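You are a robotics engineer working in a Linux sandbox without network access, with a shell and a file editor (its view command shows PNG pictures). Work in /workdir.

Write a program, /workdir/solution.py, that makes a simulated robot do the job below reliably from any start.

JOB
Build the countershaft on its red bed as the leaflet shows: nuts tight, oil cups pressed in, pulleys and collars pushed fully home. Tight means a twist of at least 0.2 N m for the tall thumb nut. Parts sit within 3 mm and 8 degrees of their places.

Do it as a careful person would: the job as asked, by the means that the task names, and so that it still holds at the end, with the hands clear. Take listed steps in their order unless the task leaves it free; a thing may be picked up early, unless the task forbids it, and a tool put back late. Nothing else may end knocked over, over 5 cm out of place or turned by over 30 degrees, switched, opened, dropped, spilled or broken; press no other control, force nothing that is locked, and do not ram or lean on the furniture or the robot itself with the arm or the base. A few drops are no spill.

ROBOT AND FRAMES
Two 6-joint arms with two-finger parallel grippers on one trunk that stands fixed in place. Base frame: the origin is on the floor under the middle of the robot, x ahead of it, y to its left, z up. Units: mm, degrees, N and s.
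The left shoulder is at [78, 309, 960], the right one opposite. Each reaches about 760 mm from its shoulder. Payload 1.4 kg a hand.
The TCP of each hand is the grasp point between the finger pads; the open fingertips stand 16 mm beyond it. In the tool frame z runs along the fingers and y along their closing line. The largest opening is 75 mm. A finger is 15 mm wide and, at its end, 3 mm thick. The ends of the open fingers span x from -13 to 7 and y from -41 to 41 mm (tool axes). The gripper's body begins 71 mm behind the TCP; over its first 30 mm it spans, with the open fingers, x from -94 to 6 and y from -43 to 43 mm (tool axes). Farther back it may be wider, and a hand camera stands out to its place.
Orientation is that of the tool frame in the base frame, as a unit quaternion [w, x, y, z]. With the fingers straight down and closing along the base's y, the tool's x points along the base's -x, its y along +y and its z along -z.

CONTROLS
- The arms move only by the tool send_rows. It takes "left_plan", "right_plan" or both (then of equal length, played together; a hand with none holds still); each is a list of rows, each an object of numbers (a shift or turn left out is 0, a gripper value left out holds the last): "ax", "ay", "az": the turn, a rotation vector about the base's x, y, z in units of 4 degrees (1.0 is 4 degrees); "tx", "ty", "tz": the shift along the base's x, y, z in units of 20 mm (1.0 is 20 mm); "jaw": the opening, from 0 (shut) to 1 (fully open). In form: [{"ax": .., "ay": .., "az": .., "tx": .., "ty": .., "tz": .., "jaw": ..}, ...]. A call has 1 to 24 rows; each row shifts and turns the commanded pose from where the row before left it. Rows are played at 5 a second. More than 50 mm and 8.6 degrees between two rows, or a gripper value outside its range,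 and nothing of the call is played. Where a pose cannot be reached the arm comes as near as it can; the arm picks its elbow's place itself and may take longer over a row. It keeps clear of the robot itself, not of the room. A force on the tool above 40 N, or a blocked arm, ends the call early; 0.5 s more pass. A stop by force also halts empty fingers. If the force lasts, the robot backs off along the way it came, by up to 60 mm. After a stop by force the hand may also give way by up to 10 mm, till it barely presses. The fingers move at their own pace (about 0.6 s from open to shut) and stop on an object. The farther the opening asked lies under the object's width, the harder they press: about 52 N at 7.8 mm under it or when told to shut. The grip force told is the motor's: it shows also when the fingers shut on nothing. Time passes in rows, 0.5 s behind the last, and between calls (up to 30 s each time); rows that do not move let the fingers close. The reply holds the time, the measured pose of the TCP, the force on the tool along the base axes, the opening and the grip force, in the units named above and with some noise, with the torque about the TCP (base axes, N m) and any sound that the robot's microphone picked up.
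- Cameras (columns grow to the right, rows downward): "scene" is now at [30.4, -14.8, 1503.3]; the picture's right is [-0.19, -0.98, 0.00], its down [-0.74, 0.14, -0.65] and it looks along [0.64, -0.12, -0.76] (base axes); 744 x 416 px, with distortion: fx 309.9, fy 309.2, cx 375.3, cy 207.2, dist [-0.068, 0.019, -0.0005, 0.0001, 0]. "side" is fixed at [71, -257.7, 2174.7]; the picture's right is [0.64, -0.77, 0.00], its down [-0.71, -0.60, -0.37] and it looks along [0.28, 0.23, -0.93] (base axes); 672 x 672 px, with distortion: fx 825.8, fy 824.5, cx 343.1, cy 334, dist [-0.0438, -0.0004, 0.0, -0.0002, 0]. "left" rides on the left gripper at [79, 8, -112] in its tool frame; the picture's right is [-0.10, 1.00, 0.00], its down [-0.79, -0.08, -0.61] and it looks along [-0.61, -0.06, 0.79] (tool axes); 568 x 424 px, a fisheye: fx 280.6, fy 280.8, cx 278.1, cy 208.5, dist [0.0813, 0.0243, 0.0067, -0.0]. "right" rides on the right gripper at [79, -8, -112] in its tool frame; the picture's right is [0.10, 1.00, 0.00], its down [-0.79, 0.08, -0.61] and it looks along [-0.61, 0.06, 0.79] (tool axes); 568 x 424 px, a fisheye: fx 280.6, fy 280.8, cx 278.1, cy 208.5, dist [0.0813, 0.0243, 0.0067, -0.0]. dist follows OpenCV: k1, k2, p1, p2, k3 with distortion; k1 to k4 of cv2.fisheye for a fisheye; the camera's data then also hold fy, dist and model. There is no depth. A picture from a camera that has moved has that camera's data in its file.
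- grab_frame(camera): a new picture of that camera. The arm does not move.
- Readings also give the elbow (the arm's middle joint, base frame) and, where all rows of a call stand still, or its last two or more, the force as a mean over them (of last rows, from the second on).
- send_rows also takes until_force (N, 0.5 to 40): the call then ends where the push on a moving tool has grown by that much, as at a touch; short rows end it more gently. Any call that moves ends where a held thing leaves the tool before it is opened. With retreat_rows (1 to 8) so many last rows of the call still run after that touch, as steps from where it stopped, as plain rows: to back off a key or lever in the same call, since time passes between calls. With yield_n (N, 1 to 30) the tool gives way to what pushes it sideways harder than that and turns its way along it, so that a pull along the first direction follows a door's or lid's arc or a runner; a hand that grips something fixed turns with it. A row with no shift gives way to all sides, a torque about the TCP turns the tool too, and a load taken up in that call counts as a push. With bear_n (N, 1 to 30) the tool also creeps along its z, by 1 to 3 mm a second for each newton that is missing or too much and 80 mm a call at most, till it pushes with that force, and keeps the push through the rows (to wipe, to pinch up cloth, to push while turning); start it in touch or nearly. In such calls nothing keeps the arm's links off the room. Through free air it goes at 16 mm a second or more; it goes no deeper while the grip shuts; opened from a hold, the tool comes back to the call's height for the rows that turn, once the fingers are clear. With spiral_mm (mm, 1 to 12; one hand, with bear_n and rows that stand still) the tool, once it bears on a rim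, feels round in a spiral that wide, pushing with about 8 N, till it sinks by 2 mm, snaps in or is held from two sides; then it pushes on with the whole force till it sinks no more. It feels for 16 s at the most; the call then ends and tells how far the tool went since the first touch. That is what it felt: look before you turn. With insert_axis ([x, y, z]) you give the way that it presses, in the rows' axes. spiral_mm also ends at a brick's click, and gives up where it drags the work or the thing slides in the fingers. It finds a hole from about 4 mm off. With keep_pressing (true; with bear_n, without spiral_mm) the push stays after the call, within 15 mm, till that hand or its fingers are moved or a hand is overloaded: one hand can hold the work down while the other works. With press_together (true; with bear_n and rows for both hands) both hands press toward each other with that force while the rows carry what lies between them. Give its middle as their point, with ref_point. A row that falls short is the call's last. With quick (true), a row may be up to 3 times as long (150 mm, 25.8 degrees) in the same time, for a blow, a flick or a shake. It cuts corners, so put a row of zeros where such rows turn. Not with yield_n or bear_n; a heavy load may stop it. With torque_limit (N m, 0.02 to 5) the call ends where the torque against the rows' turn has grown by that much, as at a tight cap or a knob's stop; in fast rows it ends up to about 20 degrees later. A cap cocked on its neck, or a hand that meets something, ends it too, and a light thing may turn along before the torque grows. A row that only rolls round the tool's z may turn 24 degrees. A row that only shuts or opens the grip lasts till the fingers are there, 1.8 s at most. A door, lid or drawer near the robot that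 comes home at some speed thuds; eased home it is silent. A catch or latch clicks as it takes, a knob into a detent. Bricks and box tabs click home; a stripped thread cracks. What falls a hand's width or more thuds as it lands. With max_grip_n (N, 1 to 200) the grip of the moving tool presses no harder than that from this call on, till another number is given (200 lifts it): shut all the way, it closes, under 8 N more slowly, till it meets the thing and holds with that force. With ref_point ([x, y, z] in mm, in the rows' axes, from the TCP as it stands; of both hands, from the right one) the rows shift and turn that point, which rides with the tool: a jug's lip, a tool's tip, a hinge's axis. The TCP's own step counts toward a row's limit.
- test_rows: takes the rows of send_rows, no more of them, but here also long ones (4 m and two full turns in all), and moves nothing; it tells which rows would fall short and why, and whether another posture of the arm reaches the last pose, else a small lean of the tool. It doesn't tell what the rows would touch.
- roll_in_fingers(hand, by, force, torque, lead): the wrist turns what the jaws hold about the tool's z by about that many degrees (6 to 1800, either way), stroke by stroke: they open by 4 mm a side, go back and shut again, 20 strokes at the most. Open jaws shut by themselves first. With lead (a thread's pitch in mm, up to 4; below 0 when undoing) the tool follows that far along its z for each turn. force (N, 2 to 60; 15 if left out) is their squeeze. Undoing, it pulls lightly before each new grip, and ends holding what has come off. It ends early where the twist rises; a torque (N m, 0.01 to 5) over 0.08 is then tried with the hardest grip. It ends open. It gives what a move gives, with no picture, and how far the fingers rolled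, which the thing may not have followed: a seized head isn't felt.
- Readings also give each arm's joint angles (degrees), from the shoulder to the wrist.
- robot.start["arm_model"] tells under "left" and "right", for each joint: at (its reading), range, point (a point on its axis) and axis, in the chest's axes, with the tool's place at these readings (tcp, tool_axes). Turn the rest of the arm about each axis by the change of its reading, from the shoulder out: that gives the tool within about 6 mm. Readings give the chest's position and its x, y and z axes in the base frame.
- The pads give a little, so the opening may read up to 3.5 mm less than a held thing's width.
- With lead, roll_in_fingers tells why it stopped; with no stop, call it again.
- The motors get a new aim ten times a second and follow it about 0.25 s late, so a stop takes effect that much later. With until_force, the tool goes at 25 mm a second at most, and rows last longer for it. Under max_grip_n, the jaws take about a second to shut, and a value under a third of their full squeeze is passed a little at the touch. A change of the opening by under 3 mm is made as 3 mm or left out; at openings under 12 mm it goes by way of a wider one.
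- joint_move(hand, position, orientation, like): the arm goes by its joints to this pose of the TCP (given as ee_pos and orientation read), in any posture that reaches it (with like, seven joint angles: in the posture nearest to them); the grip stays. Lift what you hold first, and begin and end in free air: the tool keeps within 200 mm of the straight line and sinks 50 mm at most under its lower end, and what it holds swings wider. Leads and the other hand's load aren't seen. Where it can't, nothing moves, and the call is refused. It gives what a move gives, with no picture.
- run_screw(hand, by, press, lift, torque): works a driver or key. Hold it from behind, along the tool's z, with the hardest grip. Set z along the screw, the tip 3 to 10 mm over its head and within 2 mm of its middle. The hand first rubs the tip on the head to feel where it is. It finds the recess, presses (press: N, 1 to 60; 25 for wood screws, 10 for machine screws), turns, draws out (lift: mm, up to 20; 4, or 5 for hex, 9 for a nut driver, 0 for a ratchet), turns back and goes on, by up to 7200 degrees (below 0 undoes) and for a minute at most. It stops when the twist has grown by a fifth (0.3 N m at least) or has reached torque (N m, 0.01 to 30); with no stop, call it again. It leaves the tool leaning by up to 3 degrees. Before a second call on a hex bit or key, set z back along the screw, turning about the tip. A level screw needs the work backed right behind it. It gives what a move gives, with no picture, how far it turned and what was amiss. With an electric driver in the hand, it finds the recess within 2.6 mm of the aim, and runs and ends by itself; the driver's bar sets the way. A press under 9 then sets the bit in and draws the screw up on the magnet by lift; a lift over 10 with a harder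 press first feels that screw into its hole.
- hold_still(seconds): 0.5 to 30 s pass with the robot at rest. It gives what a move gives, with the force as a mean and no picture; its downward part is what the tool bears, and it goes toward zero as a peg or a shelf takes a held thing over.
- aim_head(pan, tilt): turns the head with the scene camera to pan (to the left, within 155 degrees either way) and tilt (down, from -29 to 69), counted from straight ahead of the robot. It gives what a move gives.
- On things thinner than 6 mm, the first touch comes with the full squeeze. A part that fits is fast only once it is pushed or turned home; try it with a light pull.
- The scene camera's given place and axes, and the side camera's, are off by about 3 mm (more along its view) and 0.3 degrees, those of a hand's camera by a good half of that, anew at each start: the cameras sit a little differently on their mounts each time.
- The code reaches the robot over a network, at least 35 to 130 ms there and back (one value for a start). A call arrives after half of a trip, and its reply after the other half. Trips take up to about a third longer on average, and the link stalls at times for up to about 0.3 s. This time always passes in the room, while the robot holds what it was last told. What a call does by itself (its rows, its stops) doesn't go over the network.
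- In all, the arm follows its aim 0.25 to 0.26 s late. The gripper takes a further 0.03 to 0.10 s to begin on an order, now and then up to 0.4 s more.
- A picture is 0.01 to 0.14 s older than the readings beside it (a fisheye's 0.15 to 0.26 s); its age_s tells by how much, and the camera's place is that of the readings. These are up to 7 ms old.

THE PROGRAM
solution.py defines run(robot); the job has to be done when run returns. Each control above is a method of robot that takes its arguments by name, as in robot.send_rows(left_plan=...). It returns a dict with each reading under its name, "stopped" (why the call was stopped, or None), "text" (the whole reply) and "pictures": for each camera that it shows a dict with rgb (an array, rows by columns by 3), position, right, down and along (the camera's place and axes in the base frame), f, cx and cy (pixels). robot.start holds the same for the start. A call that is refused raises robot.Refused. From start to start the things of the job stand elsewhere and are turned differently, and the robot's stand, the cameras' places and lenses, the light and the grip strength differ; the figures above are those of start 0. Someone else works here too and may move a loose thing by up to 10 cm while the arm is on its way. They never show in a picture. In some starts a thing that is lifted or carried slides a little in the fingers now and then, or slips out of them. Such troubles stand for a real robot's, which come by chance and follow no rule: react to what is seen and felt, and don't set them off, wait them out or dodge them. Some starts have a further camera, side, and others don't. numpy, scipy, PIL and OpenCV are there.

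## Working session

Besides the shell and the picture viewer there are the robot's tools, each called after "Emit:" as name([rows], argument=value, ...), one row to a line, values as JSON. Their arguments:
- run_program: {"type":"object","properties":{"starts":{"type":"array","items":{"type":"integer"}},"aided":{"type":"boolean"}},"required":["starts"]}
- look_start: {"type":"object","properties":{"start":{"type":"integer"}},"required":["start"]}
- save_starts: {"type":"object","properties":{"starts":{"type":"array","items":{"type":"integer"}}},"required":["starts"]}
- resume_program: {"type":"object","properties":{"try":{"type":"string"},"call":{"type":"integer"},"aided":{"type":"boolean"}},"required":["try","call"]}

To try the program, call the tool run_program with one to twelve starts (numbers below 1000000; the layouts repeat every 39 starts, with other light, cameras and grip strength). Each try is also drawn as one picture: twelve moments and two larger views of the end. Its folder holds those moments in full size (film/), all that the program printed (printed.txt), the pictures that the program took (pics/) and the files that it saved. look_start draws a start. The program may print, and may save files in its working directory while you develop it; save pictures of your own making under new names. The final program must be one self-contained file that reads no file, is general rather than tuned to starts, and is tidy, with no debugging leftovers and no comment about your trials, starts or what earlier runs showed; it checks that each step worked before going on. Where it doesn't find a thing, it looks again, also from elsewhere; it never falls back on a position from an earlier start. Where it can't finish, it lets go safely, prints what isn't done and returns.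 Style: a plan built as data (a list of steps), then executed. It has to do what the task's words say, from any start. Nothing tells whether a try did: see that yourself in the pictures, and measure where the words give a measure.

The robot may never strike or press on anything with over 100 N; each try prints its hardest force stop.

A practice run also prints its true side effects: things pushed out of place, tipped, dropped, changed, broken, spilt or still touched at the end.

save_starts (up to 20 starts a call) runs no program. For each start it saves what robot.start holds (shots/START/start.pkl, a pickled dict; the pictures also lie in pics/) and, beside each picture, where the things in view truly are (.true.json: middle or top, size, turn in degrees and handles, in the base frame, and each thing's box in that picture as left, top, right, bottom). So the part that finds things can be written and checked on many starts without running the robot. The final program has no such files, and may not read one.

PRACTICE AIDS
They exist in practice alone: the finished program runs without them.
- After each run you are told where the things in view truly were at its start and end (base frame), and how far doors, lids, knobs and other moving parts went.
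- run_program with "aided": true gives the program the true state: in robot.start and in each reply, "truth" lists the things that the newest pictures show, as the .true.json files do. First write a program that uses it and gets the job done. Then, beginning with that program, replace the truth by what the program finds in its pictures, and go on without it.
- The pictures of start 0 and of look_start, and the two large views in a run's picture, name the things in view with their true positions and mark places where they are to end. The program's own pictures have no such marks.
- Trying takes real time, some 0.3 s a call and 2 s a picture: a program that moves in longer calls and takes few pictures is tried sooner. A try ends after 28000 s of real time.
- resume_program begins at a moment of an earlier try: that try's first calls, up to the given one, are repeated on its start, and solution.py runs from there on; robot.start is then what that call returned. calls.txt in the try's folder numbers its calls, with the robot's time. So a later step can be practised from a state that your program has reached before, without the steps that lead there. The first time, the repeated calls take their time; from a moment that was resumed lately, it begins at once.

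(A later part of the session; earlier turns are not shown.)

```bash
cd /workdir && cat src/e_kinds.py src/f_world.py src/g_routes.py
```

```text
# ---------------------------------------------------------------- how the parts lie and how they are held

# `twins` turn a thing into itself. `kit` lists how it is laid out: its attitude, its height over the ground and
# what holds it there. `rests` list how else it may lie: its attitude, and the turns from there at which it may
# be let go to end up so.
Kind = collections.namedtuple('Kind', 'material twins kit weight holds rests', defaults=(0, (), ()))
Hold = collections.namedtuple('Hold', 'cost width T')
LEVEL, ROUND = np.eye(4), range(-180, 180, 5)


def about(axis, angles):
    return np.array([turn(**{axis: a}) for a in angles])


def pinch(point, axes, short=0.):
    """The tool's pose with its fingertips so far short of a point."""
    return shift(*point) @ axes @ shift(z=-TIP - short)


def fan(width, point, short, cost=0., tilts=ROUND, yaw=0.):
    """Holds that lean more or less about the closing line."""
    return [Hold(cost, width, pinch(point, aim(t, yaw), short)) for t in tilts]


def stem(material, weight, width, height, holder, lift, lean):
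    """A round part that stands upright and is held by its head."""
    rests = [(turn(x=90), about('x', (-30, 0, 30))), (turn(x=lean), []), (turn(x=180), about('x', (-25, 0)))]
    return Kind(material, about('z', range(0, 360, 15)), [(LEVEL, lift, holder)], weight,
                fan(width, (0, 0, height), -5) + fan(width, (0, 0, height), -2.5, 2), rests)


def ring(kind, material, weight, short):
    """A ring that stands on its edge and is held by its faces, or else by its rim."""
    radius, half, _ = SHAPES[kind].corners.max(0)
    holds = fan(2 * half, (0, 0, 0), short, tilts=(0, 5)) if short else []
    for depth, cost in ((7, 0), (5, 1), (2.5, 3)):
        holds += fan(2 * radius, (0, half - 1.2, 0), -depth, cost + 8 * bool(short), range(0, 181, 10), -90)
    return Kind(material, WHEEL, [(LEVEL, .3, 'chocks')], weight, holds,
                [(turn(x=90), about('x', (0, 20))), (LEVEL, about('x', (-10, 0, 10)))])


def cap_holds():
    """By the hump's ends; upside down by an ear's ends; on its side by an ear's top and bottom."""
    holds = fan(28, (0, 0, 19), -4, 4)
    for side in (-1, 0, 1):
        holds += fan(28, (11 * side, 0, 0), 19.5, 2.75 * abs(side), range(-69, 70, 3))
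    for x in (-STUD, STUD):
        holds += fan(28, (x, 0, 5), -3, 6, range(120, 241, 10))
        holds += [Hold(6, EAR, turn(x=-90) @ pinch((x, -EAR / 2, 8), aim(*lean), -3)) for lean in grid(range(-45, 46, 15), (0, 180))]
    return holds


HALF_TURN, TOPPLE = about('z', (0, 180)), about('x', (-42, 42))
WHEEL = (about('y', range(0, 360, 10))[:, None] @ HALF_TURN).reshape(-1, 4, 4)
KINDS = {
    'bed': Kind('red', HALF_TURN, [(LEVEL, 0, None)]),
    'tray': Kind('wood', HALF_TURN, [(LEVEL, 0, None)]),
    'rest': Kind('wood', HALF_TURN, [(LEVEL, 0, None)]),
    'shell': Kind('bronze', HALF_TURN, [(LEVEL, 4.4, 'blocks'), (turn(y=180), 0, None)], .3,
                  fan(34.8, (0, 0, -13), -.5, tilts=range(-90, 91, 3)) + fan(34.8, (0, 0, 0), 13.2, tilts=range(117, 244, 3))
                  + fan(35, (0, 0, -2), -5, 6, yaw=90) + fan(35, (0, 0, -2.5), 0, 8, range(165, 196, 5), 90),
                  [(LEVEL, [*about('y', (0, 50, 95)), *TOPPLE]), (turn(y=180), [*about('y', (0, 35)), *TOPPLE]),
                   (turn(x=90), about('x', (-12, 0, 12)))]),
    'cap': Kind('red', HALF_TURN, [(LEVEL, 0, None)], 1.2, cap_holds(),
                [(LEVEL, [LEVEL, *TOPPLE]), (turn(x=90), about('x', (0, 35))), (turn(y=180), [])]),
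    'shaft': Kind('steel', WHEEL, [(LEVEL, 10.5, None)], 5, fan(24, (0, 0, 0), -8, tilts=range(-45, 46, 15), yaw=90),
                  [(LEVEL, [])]),
    'nut': stem('black', .4, 24.6, 23, 'peg', 0, 73.4),
    'oil cup': stem('brass', .2, 16.5, 20, 'socket', 2, 80),
    'spacer': ring('spacer', 'brass', .3, None),
    'collar': ring('collar', 'black', .5, 11.),
    'vee pulley': ring('vee pulley', 'steel', 2.5, 13.),
    'flanged pulley': ring('flanged pulley', 'steel', 3.2, 13.),
}


def standing(kind, axes, lift=0.):
    """The pose of a thing in an attitude with its middle over the origin and its lowest point at a height."""
    x, y, _ = apply(axes, SHAPES[kind].centre)
    return shift(-x, -y, lift - apply(axes, SHAPES[kind].corners)[:, 2].min()) @ axes


def headings(kind, axes, step):
    """The turns about the upright that make a thing in an attitude look different."""
    turns = []
    for yaw in about('z', np.arange(-90, 270, step)):
        if all(angle_between(yaw @ axes, other @ axes @ KINDS[kind].twins).min() > 6 for other in turns):
            turns.append(yaw)
    return turns


# ---------------------------------------------------------------- the bench as it is known

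NEW, STILL, CAMERA = (1.5, 1.5, 0, 0, 0, .7), (.15, .15, 0, 0, 0, .1), (2, 2, 2, .6, .6, .6)  # slacks
SURE = 1.08
FURNITURE = {'bed': 1, 'tray': 2, 'rest': 1}
WORK_AREA = (395, 770), (-420, 500)


class Relief:
    """How high things stand over the bench, with a margin round them."""
    CORNER, SIZE = np.array([300, -620]), (1300, 600)

    def __init__(self, things, margin=0):
        heights = np.full(self.SIZE, BENCH, np.float32)
        faces = [face for t in things for slab in t.shape.slabs for face in slab.faces(t.T)]
        for corners in sorted(faces, key=lambda c: c[:, 2].max()):
            cv2.fillConvexPoly(heights, np.round(corners[:, :2] - self.CORNER).astype(np.int32), corners[:, 2].max())
        self.heights = cv2.dilate(heights, cv2.getStructuringElement(cv2.MORPH_ELLIPSE, (2 * margin + 1,) * 2))

    def under(self, points):
        u, v = np.clip(np.round(points[..., :2] - self.CORNER), 0, np.array(self.SIZE[::-1]) - 1).astype(int).T
        return self.heights[v, u].T

    def chart(self, step):
        """The points of the work area, by x and y."""
        x, y = (np.arange(*limits, step) for limits in WORK_AREA)
        flat = grid(x, y)
        return np.c_[flat, self.under(flat)].reshape(len(x), len(y), 3)


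class Scene:
    """The things on the bench, and how to find them in pictures."""

    def __init__(self):
        self.things, self.holders = [], []

    def all(self, *kinds):
        return [t for t in self.things if t.kind in kinds]

    def near(self, point, reach, without=None):
        return [t for t in self.things if t is not without and norm(t.middle - point) < t.shape.radius + reach]

    def blockers(self, picture, thing):
        holders = [t for t in self.holders if norm(t.middle - thing.middle) < 40]
        return [picture.solid(t) for t in self.near(thing.middle, thing.shape.radius + 70, thing) + holders]

    def distance(self, points, without=None):
        """How far points are from the bench's top and the things on it, up to 15."""
        near = np.maximum(points[..., 2] - BENCH, BENCH_EDGE - points[..., 0]).clip(max=15)
        for thing in self.things + self.holders:
            if thing is not without:
                corners = apply(thing.T, thing.shape.corners)
                close = ((points > corners.min(0) - 15) & (points < corners.max(0) + 15)).all(-1)
                near[close] = np.minimum(near[close], thing.shape.distance(apply(inv(thing.T), points[close])))
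        return near

    def colour(self, picture, kind, without=None):
        """How likely each pixel shows a kind's material, and where none of the other things is in the way."""
        material = KINDS[kind].material
        others = [t for t in self.things if t is not without and (t.kind not in FURNITURE or KINDS[t.kind].material == material)]
        clear = picture.free & picture.bench & ~picture.silhouette(others)
        return picture.stuff(material) * clear, clear

    def evidence(self, pictures, thing):
        """How well a thing's edges and colour agree with the pictures, up to 2. NaN if none shows enough of it."""
        scores, sizes = [], []
        for picture in pictures:
            if picture.free[picture.spots(apply(thing.T, thing.shape.corners))].mean() > .7:
                trial = refine(Thing(thing.kind, thing.T, (1, 1, 0, 0, 0, 1)), [(picture, self.blockers(picture, thing))], (1.5, 1, .7))
                own, (colour, clear) = picture.silhouette([trial]), self.colour(picture, thing.kind, thing)
                if clear[own].sum() > .6 * own.sum() + 30:
                    around = ndimage.maximum_filter(own, 13)
                    scores.append(trial.match + 2 * colour[own].sum() / (clear[own].sum() + colour[around].sum()))
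                    sizes.append(own.sum())
        return np.average(scores, weights=sizes) - .04 / len(scores) if scores else np.nan

    def detect(self, picture, kind, ways):
        """Things of a kind that a picture may show besides the known ones, lying in one of the ways given."""
        radius, size = SHAPES[kind].radius, np.ptp(SHAPES[kind].corners, axis=0).min()
        ground = Relief([] if kind in FURNITURE else self.all(*FURNITURE)).chart(3)
        far = norm(ground - picture.T[:3, 3])
        shown = self.colour(picture, kind)[0][picture.spots(ground.reshape(-1, 3) + min(.7 * size, 25) * UP)]
        density = ndimage.gaussian_filter(shown.reshape(far.shape), radius / 8)
        peaks = (density == ndimage.maximum_filter(density, int(radius / 2))) & (density > .06) & (far < 300 + 12 * radius * (radius > 50))
        span = np.linspace(-1, 1, 21) * (6 + radius / 2.4)
        changes = grid(span, span, [0], [0], [0], np.linspace(-6, 6, 3 if radius < 50 else 5))
        for k in np.argsort(-density[peaks])[:5]:
            for axes, lift, holder in ways:
                things = [Thing(kind, shift(*ground[peaks][k]) @ yaw @ standing(kind, axes, lift), (2, 2, 0, 0, 0, 4), holder)
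                          for yaw in headings(kind, axes, 15)]
                blockers = self.blockers(picture, things[0])
                if radius > 50:
                    blur = max(1.3, round(.06 * span[-1] * picture.focal[0] / far[peaks][k]))
                    things = seek(picture, things, changes, blockers, 3, blur)
                yield from seek(picture, things, changes / (4 if radius > 50 else 1), blockers, 2)

    def candidates(self, picture, kinds, fallen):
        """What a picture may show of some kinds, laid out or else fallen in any way; the likeliest first."""
        found = [(self.evidence([picture], thing), thing) for kind in kinds for thing in
                 self.detect(picture, kind, KINDS[kind].kit + [(axes, 0, None) for axes, _ in KINDS[kind].rests if fallen])]
        return [thing for _, thing in sorted((f for f in found if f[0] > SURE - .2 * fallen), key=lambda f: -f[0])]

    def identify(self, pictures, wanted, fallen=False):
        """Adds as many things of each kind as are wanted, if the pictures show them; gives them."""
        found = [(0, thing) for picture in pictures for thing in self.candidates(picture, wanted, fallen)[:12 if fallen else None]]
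        for _, thing in found * fallen:
            leaning = Thing(thing.kind, thing.T, (2, 2, 2, 8, 8, 8))
            found.append((.07, refine(leaning, [(p, self.blockers(p, thing)) for p in pictures], (4, 3, 2, 1.3, .9, .7))))
        scores = np.nan_to_num([self.evidence(pictures, thing) - doubt for doubt, thing in found])
        added, wanted = [], collections.Counter(wanted)
        for k in np.argsort(-scores):
            thing = found[k][1]
            alone = all(t.shape.distance(apply(inv(t.T), thing.middle)) > 5 and norm(t.middle - thing.middle) > 18 for t in added)
            if alone or fallen and (scores > scores[k]).sum() < 5: print('    cand', thing.kind, round(scores[k], 2), thing.middle.round(1), thing.T[2, :3], found[k][0], 'taken' * bool(alone and scores[k] > SURE and wanted[thing.kind]))  #D
            if scores[k] > SURE and wanted[thing.kind] and alone:
                wanted[thing.kind] -= 1
                thing.loosen(NEW)
                added.append(thing)
        self.things += added
        return added


class Bench(Scene):
    """The scene with the robot at work in it."""

    def __init__(self, robot):
        super().__init__()
        self.robot = robot
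        self.arms = {hand: Arm(robot, hand) for hand in SIDES}
        self.placed, self.busy, self.doubtful = {}, None, None

    @property
    def snaps(self):
        return sum(arm.snaps for arm in self.arms.values())

    def loose(self):
        return [t for t in self.things if t.kind not in FURNITURE and t not in self.placed.values()]

    def unseat(self, thing):
        self.placed = {name: t for name, t in self.placed.items() if t is not thing}

    def lose(self, thing):
        """Strikes out a thing that is not where it was thought to be."""
        self.unseat(thing)
        self.things, self.doubtful = [t for t in self.things if t is not thing], thing.middle

    def glance(self, arm):
        """Takes a picture with the hand's camera, and corrects the arm's body and the things by it. Gives it with
        the fingers ruled out and as it is. Its `match` is 0 if it does not show what is known."""
        picture, bare = arm.view()
        things = self.near(picture.T[:3, 3], 330 if arm.trained else 600)
        held = [(arm.held.shape, inv(arm.mount) @ arm.grip)] if arm.held else []
        for wide in (False, True)[not arm.trained:]:
            if things and picture.match < .62:
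                trial, copies = copy.copy(picture), [copy.copy(t) for t in things]
                if wide:
                    register(trial, copies)
                match = fit(trial, copies, held, CAMERA)
                jump = gap(arm.tool, trial.T @ inv(arm.mount))
                if match < .62: print('    fit', wide, round(match, 2), jump.round(1))  #D
                if match > max(picture.match, .45) and (norm(jump * np.repeat([1, 5], 3)) < 120 * (match - .38) if arm.trained else match > .55):
                    picture.match, bare.T, fitted = match, trial.T, copies
        if picture.match:
            picture.T = bare.T
            arm.learn(picture.T @ inv(arm.mount))
            for thing, other in zip(things, fitted):
                thing.T = other.T
        return picture, bare

    def look(self, arm, slid=(.1, .1, .3, .1, .3, .1)):
        """A glance that has to show what is known, and that also corrects the grip on a held thing."""
        picture, bare = self.glance(arm)
        if not picture.match:
            raise Trouble('the bench does not look as it did')
        if arm.held:
            self.check_grip(arm, bare, slid)
        return picture

    def check_grip(self, arm, picture, slack):
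        """Fits the held thing, which can only slide and turn between the pads. An oil cup can also rock."""
        thing, rocks = arm.held, arm.held.kind == 'oil cup'
        thing.T = arm.carried
        thing.loosen((.2, .3, .4, 1.5, 2.5, .1) if rocks else slack, arm.pads)
        blockers = self.blockers(picture, thing)
        best = refine(thing, [(picture, blockers)], (2, 1.3, .9, .7)[not rocks:])
        if self.distance(apply(thing.T, thing.shape.corners)).min() > 2:
            thing.loosen((.3, .1, 1, .1, 1.5, .1), arm.pads)
            guesses = [thing.after([0, 0, 0, 0, angle, 0]) for angle in range(-18, 19, 6)]
            slid = seek(picture, guesses, grid(range(-4, 5), [0], range(-12, 3), [0], (-2, 0, 2), [0]), blockers)[0]
            print('    grip', round(best.match, 2), round(slid.match, 2), untwist(inv(arm.pads) @ slid.T @ thing.pivot).round(1))  #D
            best = slid if slid.match > best.match + .1 else best
        thing.T, thing.match, arm.grip = best.T, best.match, inv(arm.tool) @ best.T


# ---------------------------------------------------------------- choosing a hand, a hold and a route

SPARE, TIGHT = 14., 7.
LENS = np.array([79, 0, -112, 1])
# The part is taken at the pose `start` in the hold given, with the fingers wider open than it by `spare`. If it cannot
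# go to its seat so, it is set down at `stop`.
Route = collections.namedtuple('Route', 'score arm thing start hold spare stop')


def hand_points(opening):
    """Points on the fingers, the gripper's body, the camera and the wrist, and the berth that each needs."""
    at = np.r_[np.linspace(0, 2, 7), np.linspace(2.5, 6, 8), 7]
    z, front, thickness, back = (np.interp(at, range(len(FINGER)), column) for column in FINGER.T)
    fingers = [np.c_[front + share * (back - front), side * (opening / 2 + t * thickness), z]
               for side in (-1, 1) for share, t in ((0, 0), (0, 1), (.3, 0), (.3, 1), (.65, 0), (.65, .8), (1, 0), (1, .6))]
    body = grid(np.linspace(-94, 6, 7), np.linspace(-43, 43, 7), (-71, -100))
    camera = [(x, y, z) for x, z in ((62, -112), (79, -95), (96, -112), (79, -135)) for y in (-21, 0, 21)]
    wrist = [np.c_[arc(45, 0, 330, 12, (-44, 0)), np.full(12, z)] for z in (-135, -170, -205)]
    points = np.vstack([*fingers, body, camera, *wrist])
    return points, np.interp(points[:, 2], (-50, -15), (6, 0))


def rate(bench, arm, poses, openings, wanted, moves=(), without=None):
    """Scores tool poses by the arm's ease there and after each of the moves, and by the hand's berth."""
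    scores = np.min([arm.body.ease(move @ poses) for move in (LEVEL, *moves)], 0)
    openings = np.broadcast_to(openings, len(poses))
    for opening in np.unique(openings):
        rows = (scores > NEVER) & (openings == opening)
        points, berth = hand_points(opening)
        clear = (bench.distance(apply(poses[rows], points), without) - berth).min(1)
        scores[rows] += np.where(clear > 0, 2 * np.minimum(clear - wanted, 0), NEVER)
    return scores


def suit(bench, arm, thing, T, spare, wanted, moves=(shift(z=70),), among=True):
    """The tool's poses, by twin and hold, on a part at the pose T, and their scores. Steep fingers are best."""
    _, widths, holds = map(np.array, zip(*KINDS[thing.kind].holds))
    poses = (T @ KINDS[thing.kind].twins)[:, None] @ holds
    tilts = np.degrees(np.arccos(-poses[..., 2, 2].clip(-1, 1)))
    scores, steep = np.full(tilts.shape, NEVER), (tilts < 68) & (poses[..., 2, :] @ LENS > BENCH + 10) & among
    if steep.any():
        scores[steep] = rate(bench, arm, poses[steep], (widths + 0 * tilts)[steep] + spare, wanted, moves, thing)
    return poses, scores - tilts / 15 - 3 * poses[..., 2, 0].clip(0)


def free_spots(bench, thing):
    """Flat and free places before each arm and between them, and which arms they serve."""
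    ground = Relief([t for t in bench.things + bench.holders if t is not thing]).chart(2)
    heights = ground[..., 2]
    flat = (ndimage.morphological_gradient(heights, 3) < 1) & (heights < BENCH + 13)
    room = 2 * ndimage.distance_transform_edt(np.pad(flat, 1))[1:-1, 1:-1]
    middle = bench.placed['bed'].middle[1]
    for x, side in ((450, 1), (520, 1), (450, 0), (450, -1), (520, -1)):
        scores = np.where(room > 22, room.clip(0, 34) - norm((ground[..., :2] - (x, middle + 230 * side)) / (4, 10)), NEVER)
        yield ground.reshape(-1, 3)[scores.argmax()], [arm for arm in bench.arms.values() if arm.side * side >= 0]


def resting_place(bench, arm, thing, hold):
    """The best free place for an arm to set a thing down in the attitude that it has."""
    lying = standing(thing.kind, pose(axes=thing.T[:3, :3]))
    places = np.array([shift(*point) @ yaw @ lying for point, _ in free_spots(bench, thing) for yaw in about('z', range(0, 360, 15))])
    room = bench.distance(apply(shift(z=4) @ places, thing.shape.corners), thing).min(1)
    return places[np.argmax(rate(bench, arm, places @ hold.T, hold.width + 10, 6, without=thing) + 5 * room)]


def stops(bench, thing, ends):
    """For each arm and hold, the best way to go on by setting the part down and taking it anew: its score, and the
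    part's pose as it is let go. `ends` are each arm's scores for the holds at the seat."""
    kind, picks, drops = KINDS[thing.kind], [], {arm: [] for arm in ends}
    costs = np.array([hold.cost for hold in kind.holds])
    for (point, arms), (axes, tips) in itertools.product(free_spots(bench, thing), kind.rests):
        for yaw in headings(thing.kind, axes, 45) if len(tips) else ():
            lying = shift(*point) @ yaw @ standing(thing.kind, axes)
            if bench.distance(apply(shift(z=4) @ lying, thing.shape.corners), thing).min() > 2:
                for arm, tip in itertools.product(arms, tips):
                    T = shift(*point) @ yaw @ standing(thing.kind, tip @ axes)
                    scores = suit(bench, arm, thing, T, 10, 2)[1] - angle_between(tip, LEVEL) / 20
                    drops[arm].append((len(picks), scores.max(0), T @ kind.twins[scores.argmax(0)]))
                picks.append({arm: suit(bench, arm, thing, lying, SPARE, 4)[1].max(0) - costs for arm in arms})
    values, onward = dict(ends), {}
    for _ in range(3 * bool(picks)):
        worth = [max((scores + values[arm]).max() for arm, scores in pick.items()) - 10 for pick in picks]
        for arm in filter(drops.get, ends):
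            scores = np.array([worth[k] + there for k, there, _ in drops[arm]])
            onward[arm] = scores.max(0), [drops[arm][k][2][h] for h, k in enumerate(scores.argmax(0))]
            values[arm] = np.maximum(ends[arm], onward[arm][0])
    return onward


def fetches(bench, thing, whim):
    """Routes that only bring a part out to a free place, held in any way that will do."""
    options = grid(range(10, 61, 5), range(-110, 111, 10), range(-60, 61, 15), (-5, -2))
    poses = np.array([pinch(thing.middle, aim(*lean), short) for *lean, short in options])
    spans = (apply(thing.T, thing.shape.corners) - thing.middle) @ poses[:, :3, 1].T
    poses[:, :3, 3] += poses[:, :3, 1] * (spans.min(0) + spans.max(0))[:, None] / 2
    widths = 2 * np.ceil(np.ptp(spans, axis=0) / 2)
    costs = widths / 2 + 25 * np.abs(poses[:, 2, 1]) + options[:, 3] + whim * np.random.default_rng(whim).random(len(poses))
    for arm in bench.arms.values():
        scores = rate(bench, arm, poses, widths + TIGHT, 3, [shift(z=70)], thing) - np.where(widths + TIGHT < OPEN, costs, np.inf)
        if scores.max() > NEVER:
            hold = Hold(0, widths[scores.argmax()], inv(thing.T) @ poses[scores.argmax()])
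            yield Route(scores.max(), arm, thing, thing.T, hold, TIGHT, resting_place(bench, arm, thing, hold))


def choose_route(bench, seat, whim):
    """The best route for one of the loose parts that fit a seat. With some whim, one of the better ones."""
    things = [t for t in bench.loose() if t.kind == seat.step.kind]
    if not things:
        raise Trouble(f'no {seat.step.kind} is to be found')
    kind, routes = KINDS[seat.step.kind], []
    costs = np.array([hold.cost for hold in kind.holds]) + whim * np.random.default_rng(whim).random(len(kind.holds))

    def offer(arm, thing, onward, ends, tools):
        """Adds the best way of an arm to take a thing and bring it to the end that belongs to the hold."""
        across = max(0, -arm.side * (thing.middle - seat.at()[:3, 3])[1]) + max(0, -arm.side * seat.step.at[1, 3])
        for spare in (SPARE, TIGHT):
            poses, scores = suit(bench, arm, thing, thing.T, spare, 4, among=onward > NEVER)
            scores = scores + onward - costs - angle_between(poses, tools) / 40 - across / 50 - (SPARE - spare)
            twin, h = np.unravel_index(scores.argmax(), scores.shape)
            hold = kind.holds[h]._replace(T=inv(ends[h]) @ tools[h])
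            if scores[twin, h] > NEVER:
                routes.append(Route(scores[twin, h], arm, thing, poses[twin, h] @ inv(hold.T), hold, spare, ends[h]))

    ends, holds = {}, np.array([hold.T for hold in kind.holds])
    for arm in bench.arms.values():
        seated = min(things, key=lambda t: norm(t.middle - seat.at()[:3, 3]))
        poses, scores = suit(bench, arm, seated, seat.at(seat.step.rest), 4, 2, seat.moves())
        ends[arm] = scores.max(0)
        for thing in things:
            offer(arm, thing, ends[arm], [seat.at(seat.step.rest)] * len(holds), poses[scores.argmax(0), range(len(holds))])
    routes = [route._replace(stop=None) for route in routes]
    for thing in () if routes else things:
        for arm, (onward, places) in stops(bench, thing, ends).items():
            offer(arm, thing, onward, places, np.array(places) @ holds)
    routes = routes or [route for thing in things for route in fetches(bench, thing, whim)]
    if not routes:
        raise Trouble(f'no hand can take the {seat.step.kind} to its place')
    return max(routes, key=lambda route: route.score)
```

```bash
cd /workdir && cat src/h_moves.py
```

```text
# ---------------------------------------------------------------- moving about and looking round

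# How a tray is looked at: how far ahead and outward of its middle, from how far, and the tool's tilt and yaw.
TRAY_VIEWS = ((-20, 0, 260, 20, 30), (45, 0, 260, 30, 0), (20, 40, 250, 25, -30), (-60, 40, 230, 25, -30))


def bulk(arm, opening):
    """Points on the hand and on what it holds."""
    return np.vstack([hand_points(opening)[0]] + ([apply(arm.grip, arm.held.shape.corners)] if arm.held else []))


def uncovered(bench, T, points):
    """The nearest pose, back along the fingers, in which no point of the hand is under the shaft or what is on it."""
    roof = Relief([t for t in bench.placed.values() if KINDS[t.kind].twins is WHEEL], 5)
    poses = np.array([T @ shift(z=-back) for back in range(0, 101, 10)])
    swept = apply(poses, points)
    return poses[((roof.under(swept) > BENCH) & (swept[..., 2] < BENCH + AXIS - 10)).any(1).argmin()]


def travel(bench, arm, goal, opening=None):
    """Goes up, across over everything, and down to a pose. The other arm makes way first."""
    if bench.busy not in (None, arm):
        park(bench)
    bench.busy, points = arm, bulk(arm, max(arm.opening, opening or 0))
    start, end = uncovered(bench, arm.tool, points), uncovered(bench, goal, points)
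    if apart(arm.tool, start) > 5:
        arm.move(start, pace=12, free=False)
    relief, floor = Relief(bench.things + bench.holders, 6), BENCH + 70 * bool(missing(bench))
    count = 3 + int(apart(start, end) / 8)
    poses = np.array([arm.body.at(q) for q in np.linspace(arm.joints, arm.posture(end), count)])
    swept = apply(poses, points)
    clear = (poses[:, 2, 3] + (relief.under(swept).clip(floor) - swept[..., 2]).max(1)).max() + 14
    poses[:, 2, 3] = np.maximum(clear, np.linspace(poses[0, 2, 3], end[2, 3], count))
    if clear > arm.tool[2, 3] + 5:
        arm.move(poses[0], pace=25)
    if apart(poses[-1], goal) > 5:
        arm.move(*poses[1:], opening=opening)
        arm.move(end, goal, pace=25)
    else:
        arm.move(*poses[1:-1], goal, opening=opening)


def parking(arm):
    return shift(390, 420 * arm.side, 930) @ aim(15)


def park(bench):
    if bench.busy:
        travel(bench, bench.busy, parking(bench.busy))
        bench.busy = None


def survey(bench, point, distance=210, tilt=0, aside=0, arm=None):
    """Looks at a point past the open fingers, as nearly from the distance and the direction given as will do."""
    arm = arm or bench.arms['left' if point[1] > bench.placed['bed'].middle[1] else 'right']
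    yaw = np.degrees(np.arctan2(*(point - arm.chain.points[0])[1::-1])) / 2
    options = grid(range(0, 61, 5), range(-60, 61, 10), range(0, 81, 20))
    poses = np.array([shift(*point) @ aim(t, yaw + a) @ shift(.3 * (distance + d) - 79, 0, 112 - .95 * (distance + d))
                      for t, a, d in options])
    scores = rate(bench, arm, poses, OPEN, 12) - np.abs(options - (tilt, aside * arm.side, 0)) @ (.1, .05, .05)
    scores[poses[:, 2, 3] < BENCH + 100 * bool(missing(bench))] = NEVER
    travel(bench, arm, poses[scores.argmax()], OPEN)
    return bench.glance(arm)[0]


def missing(bench):
    """How many parts of each kind are not accounted for."""
    known = bench.things + [arm.held for arm in bench.arms.values() if arm.held]
    return collections.Counter(step.kind for step in PLAN) - collections.Counter(t.kind for t in known)


def furniture(bench):
    """The bed, the trays and the shaft's rest as the head's camera shows them, and its picture."""
    park(bench)
    for pan, tilt in ((0, 54), (12, 48), (-12, 60)):
        bench.robot.aim_head(pan=pan, tilt=tilt)
        scene, picture = Scene(), Picture(bench.robot.grab_frame(camera='scene')['pictures']['scene'])
        for kind, count in FURNITURE.items():
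            scene.identify([picture], {kind: count})
        if len(scene.things) == sum(FURNITURE.values()):
            break
    return scene, picture


def settle(bench, pictures):
    """Moves the trays and the rest to where some nearer pictures show them best."""
    changes = grid(range(-10, 11), range(-45, 46), [0], [0], [0], np.arange(-4.5, 5, 1.5))
    for _ in range(2):
        for piece in bench.all('rest', 'tray'):
            views = [(p, bench.blockers(p, piece)) for p in pictures if norm(p.T[:3, 3] - piece.middle) < 420]
            guesses = [piece] + [seek(picture, [piece], changes, blockers)[0] for picture, blockers in views]
            piece.T = max((refine(guess, views) for guess in guesses), key=lambda t: t.match).T
        for picture in pictures:
            fit(picture, bench.things, [], CAMERA)


def take_stock(bench):
    """Finds the furniture from the head, and then, from the hands, the parts as they are laid out on it."""
    for arm in bench.arms.values():
        arm.jump(parking(arm))
    bench.things, bench.holders, pictures = furniture(bench)[0].things, [], []
    if not bench.all('bed'):
        raise Trouble('the bed is not in sight')
    bed = bench.placed['bed'] = bench.all('bed')[0]
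    bed.T = max(bed.T @ HALF_TURN, key=lambda T: T[0, 0])
    for arm in bench.arms.values():
        arm.trained, overviews = False, []
        front = np.mean([t.middle for t in bench.all('rest', 'bed') + bench.all('rest')], 0) * (1, 1, 0) + BENCH * UP
        for point, distance, tilt in ((bed.middle + (0, 90 * arm.side, -40), 300, 20), (front, 250, 25)):
            overviews.append(survey(bench, point, distance, tilt, -10, arm))
            arm.trained |= overviews[-1].match > 0
        if not arm.trained:
            raise Trouble(f'the {arm.hand} hand does not see what the head saw')
        settle(bench, [p for p in overviews if p.match])
        pictures.append(overviews[-1])
        for tray, (x, y, *view) in itertools.product(bench.all('tray'), TRAY_VIEWS):
            if (tray.middle - bed.middle)[1] * arm.side > 0:
                pictures.append(survey(bench, tray.middle + (x, y * arm.side, 0), *view, arm))
    pictures = [p for p in pictures if p.match]
    for thing in bench.identify(pictures, missing(bench)):
        if thing.holder:
            below = Relief(bench.all(*FURNITURE)).under(thing.middle)
            bench.holders.append(Thing(thing.holder, shift(*thing.middle[:2], below) @ turn(z=heading(thing.T))))
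    for picture in pictures:
        fit(picture, bench.near(picture.T[:3, 3], 330), [], CAMERA)
    for thing in bench.things:
        thing.loosen(STILL)
    if missing(bench):
        search(bench)


def follow_furniture(bench):
    """Checks from the head whether a piece of furniture was moved, and takes along what is on it."""
    scene, picture = furniture(bench)
    for piece in bench.all(*FURNITURE):
        found = min(scene.all(piece.kind), key=lambda t: norm(t.middle - piece.middle), default=piece)
        T = min(found.T @ HALF_TURN, key=lambda T: angle_between(T, piece.T))
        change = gap(piece.T, T)
        print('  furniture', piece.kind, change.round(1))  #D
        if (12 < norm(change[:3]) or 12 < abs(change[5])) and norm(change[:3]) < 160:
            if not Scene().evidence([picture], piece) > Scene().evidence([picture], found) - .25:
                move, size = T @ inv(piece.T), piece.shape.corners.max(0)[:2]
                riders = [t for t in bench.things + bench.holders if (np.abs(apply(inv(piece.T), t.middle)[:2]) < size).all()]
                for thing in set(riders + list(bench.placed.values()) * (piece.kind == 'bed')):
                    thing.T = move @ thing.T


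def search(bench):
    """Checks the loose parts round the place that is in doubt, and looks farther afield for any that are missing."""
    first = bench.placed['bed'].middle if bench.doubtful is None else bench.doubtful
    spots = grid((450, 560, 670), range(-360, 481, 120), [BENCH])
    for point in [np.r_[first[:2], BENCH + 20], *spots[np.argsort(norm(spots - first))]]:
        picture = survey(bench, point, 230)
        for thing in bench.loose() * bool(picture.match):
            if norm(thing.middle - point) < 150 and bench.evidence([picture], thing) < .9:
                print('  gone', thing.kind, thing.middle, bench.evidence([picture], thing))  #D
                bench.lose(thing)
        hints = bench.candidates(picture, missing(bench), True)
        for aside in (35, -35):
            if hints and missing(bench):
                second = survey(bench, hints[0].middle, 200, 35, aside, bench.busy)
                for thing in bench.identify([picture, second], missing(bench), True):
                    thing.loosen(STILL)
                    hints = [t for t in hints if norm(t.middle - thing.middle) > 25]
        if not missing(bench):
            break
    bench.doubtful = None


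# ---------------------------------------------------------------- taking and placing

def take(bench, route):
    """Grips a thing and lifts it a little."""
    arm, thing, hold = route.arm, route.thing, route.hold
    thing.T = route.start
    thing.loosen(STILL)
    travel(bench, arm, thing.T @ hold.T @ shift(z=-35), hold.width + route.spare)
    picture = bench.look(arm)
    thing.loosen((1, 1, .1, .2, .2, 1.5))
    blockers, span = bench.blockers(picture, thing), np.arange(-7, 7.1)
    there = refine(thing, [(picture, blockers)])
    aside = seek(picture, [thing], grid(span, span, [0], [0], [0], range(-12, 13, 3)), blockers)[0]
    print('  found', round(there.match, 2), gap(thing.T, there.T).round(1), round(aside.match, 2), gap(thing.T, aside.T).round(1))  #D
    if max(there.match, aside.match) > .4:
        thing.T = aside.T if aside.match > there.match + .05 else there.T
    elif len(picture.outline(*picture.solid(thing), blockers)[0]) > 25:
        bench.lose(thing)
        raise Trouble(f'the {thing.kind} is no longer where it was')
    thing.loosen((.4, .4, .1, .1, .1, .5))
    arm.move(thing.T @ hold.T @ shift(z=-2.5), pace=12, free=False)
    bench.look(arm)
    arm.reach(thing.T @ hold.T, across=1.5, upright=1)
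    print('  take', thing.kind, gap(arm.tool, thing.T @ hold.T).round(1), 'c', bench.robot.n)  #D
    arm.jaws(0)
    thing.loosen(STILL)
    bare = bench.glance(arm)[1]
    bench.lose(thing)
    if arm.opening < 4 or route.stop is None and abs(arm.opening + 1 - hold.width) > 2.5:
        raise Trouble(f'the fingers missed the {thing.kind}')
    pads = shift(z=PAD)
    off = untwist(inv(arm.tool @ pads) @ thing.T @ hold.T @ pads)
    print('  opening', arm.opening, arm.reply[arm.hand + '_finger_force'], 'off', off.round(1))  #D
    arm.grip = pads @ twist(off * (1, 0, 1, 0, 1, 0)) @ inv(hold.T @ pads)
    arm.held, arm.width, arm.source, arm.load, bench.doubtful = thing, arm.opening, thing.T, KINDS[thing.kind].weight, None
    bench.check_grip(arm, bare, (.7, .2, .1, .2, .3, .2))
    clear = uncovered(bench, arm.tool, bulk(arm, arm.opening))
    arm.move(clear, shift(z=30) @ clear, pace=12, free=False)
    bench.look(arm, (.2, .15, .7, .3, 1.5, .3))


def let_go(bench, arm, spare=10):
    thing, arm.held, arm.load = arm.held, None, 0.
    thing.T = arm.carried
    thing.loosen(STILL)
    bench.things.append(thing)
    arm.jaws(arm.opening + spare)


def withdraw(arm):
    """Draws the fingers back the way that they point, or else upward."""
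    goals = arm.tool @ shift(z=-35), shift(z=35) @ arm.tool
    arm.move(max(goals, key=lambda T: arm.body.ease(T) > NEVER), pace=12, free=False)


def set_down(bench, arm, T):
    """Lowers the held thing to a pose and lets go. How it then lies is in doubt."""
    travel(bench, arm, shift(z=12) @ T @ inv(arm.grip))
    bench.glance(arm)
    arm.reach(shift(z=3) @ T @ inv(arm.grip), arm.grip[:3, 3])
    arm.move(T @ inv(arm.grip), pace=6, free=False)
    arm.press(-2 * UP, arm.carried[:3, 3], (.5, 1, 1))
    bench.doubtful = T[:3, 3]
    let_go(bench, arm)
    withdraw(arm)


def peck(bench, arm, seat, aside=0., depth=3.2, force=3., tries=16):
    """Brings the held thing in past its rim by a depth. No joint turns back within a stroke, so strokes repeat well,
    and each is corrected by where the last one ended. After misses they spread out round the aim."""
    def joints(out, across=0.):
        return arm.posture(pose(aside + across) @ seat.at(out) @ inv(arm.grip))

    def offset():
        out, across = seat.offset(arm.carried)
        return out - rim, across - aside

    rim, way = seat.step.rim, seat.way
    sense = np.where(joints(rim - 3) < joints(rim + 3), -1, 1)
    plane = np.array([unit(np.cross(way, [1, 0, 0])), unit(np.cross(way, np.cross(way, [1, 0, 0])))])
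    fix, misses = np.zeros(3), 0
    for attempt in range(tries):
        near = joints(rim + 4, fix)
        far = near - sense * np.maximum(sense * (near - joints(rim + 16, fix)), .8)
        if attempt:
            back = shift(*(-way * max(9 - offset()[0], 1))) @ arm.tool
            arm.move(back, arm.body.at(far), pace=12, free=False)
        else:
            travel(bench, arm, arm.body.at(far))
        if not attempt or misses % 3 == 2:
            bench.look(arm)
            if rate(bench, arm, seat.at(seat.step.rest + 1.5)[None] @ inv(arm.grip), arm.opening, 0)[0] == NEVER:
                raise Trouble(f'the {arm.held.kind} has shifted too far in the fingers')
        target = .5 * np.sqrt(max(misses - 1, 0)) * np.array([np.cos(2.4 * misses), np.sin(2.4 * misses)]) @ plane
        near = joints(rim + 4, fix + target)
        lead = arm.lead([near - sense, near])[0] - near
        arm.send([far + (near - far) * share + lead for share in (.25, .5, .7, .85, .95, 1, 1)])
        out, across = offset()
        print('  air %.1f' % out, across, target)  #D
        if norm(across - target) < 1.1 + .1 * attempt:
            arm.send([q + lead for q in np.linspace(near, joints(rim + 4 - out - depth / 2, fix + target), 4)[1:]])
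            start, point = arm.order, arm.carried[:3, 3]
            arm.press(force * way, point)
            if offset()[0] > -depth - .8:
                arm.press(force * way, point, (1.3, 1.6, 2, 2, 1), start)
            bench.look(arm)
            out, touch = offset()
            print('  peck', attempt, round(out, 1), touch, 'part', gap(seat.at(), arm.carried))  #D
            if out < -depth:
                bench.placed[seat.step.name] = arm.held
                return
            across, misses = (across + touch) / 2, misses + 1
        fix -= .8 * (across - target)
    arm.move(shift(*(-12 * way)) @ arm.tool, pace=12, free=False)
    raise Trouble(f'the {arm.held.kind} does not go in')


def nudge(arm, point, way):
    """Eases the held thing along a way, a little harder each time, till it is level with a point."""
    def out():
        return (point - arm.carried[:3, 3]) @ way

    step = .15
    for _ in range(16):
        before = out()
        if before < .4:
            return
        arm.press(step * way, arm.carried[:3, 3], (1, 1))
        step = min(1.4 * step, .4) if before - out() < .15 else .12
```

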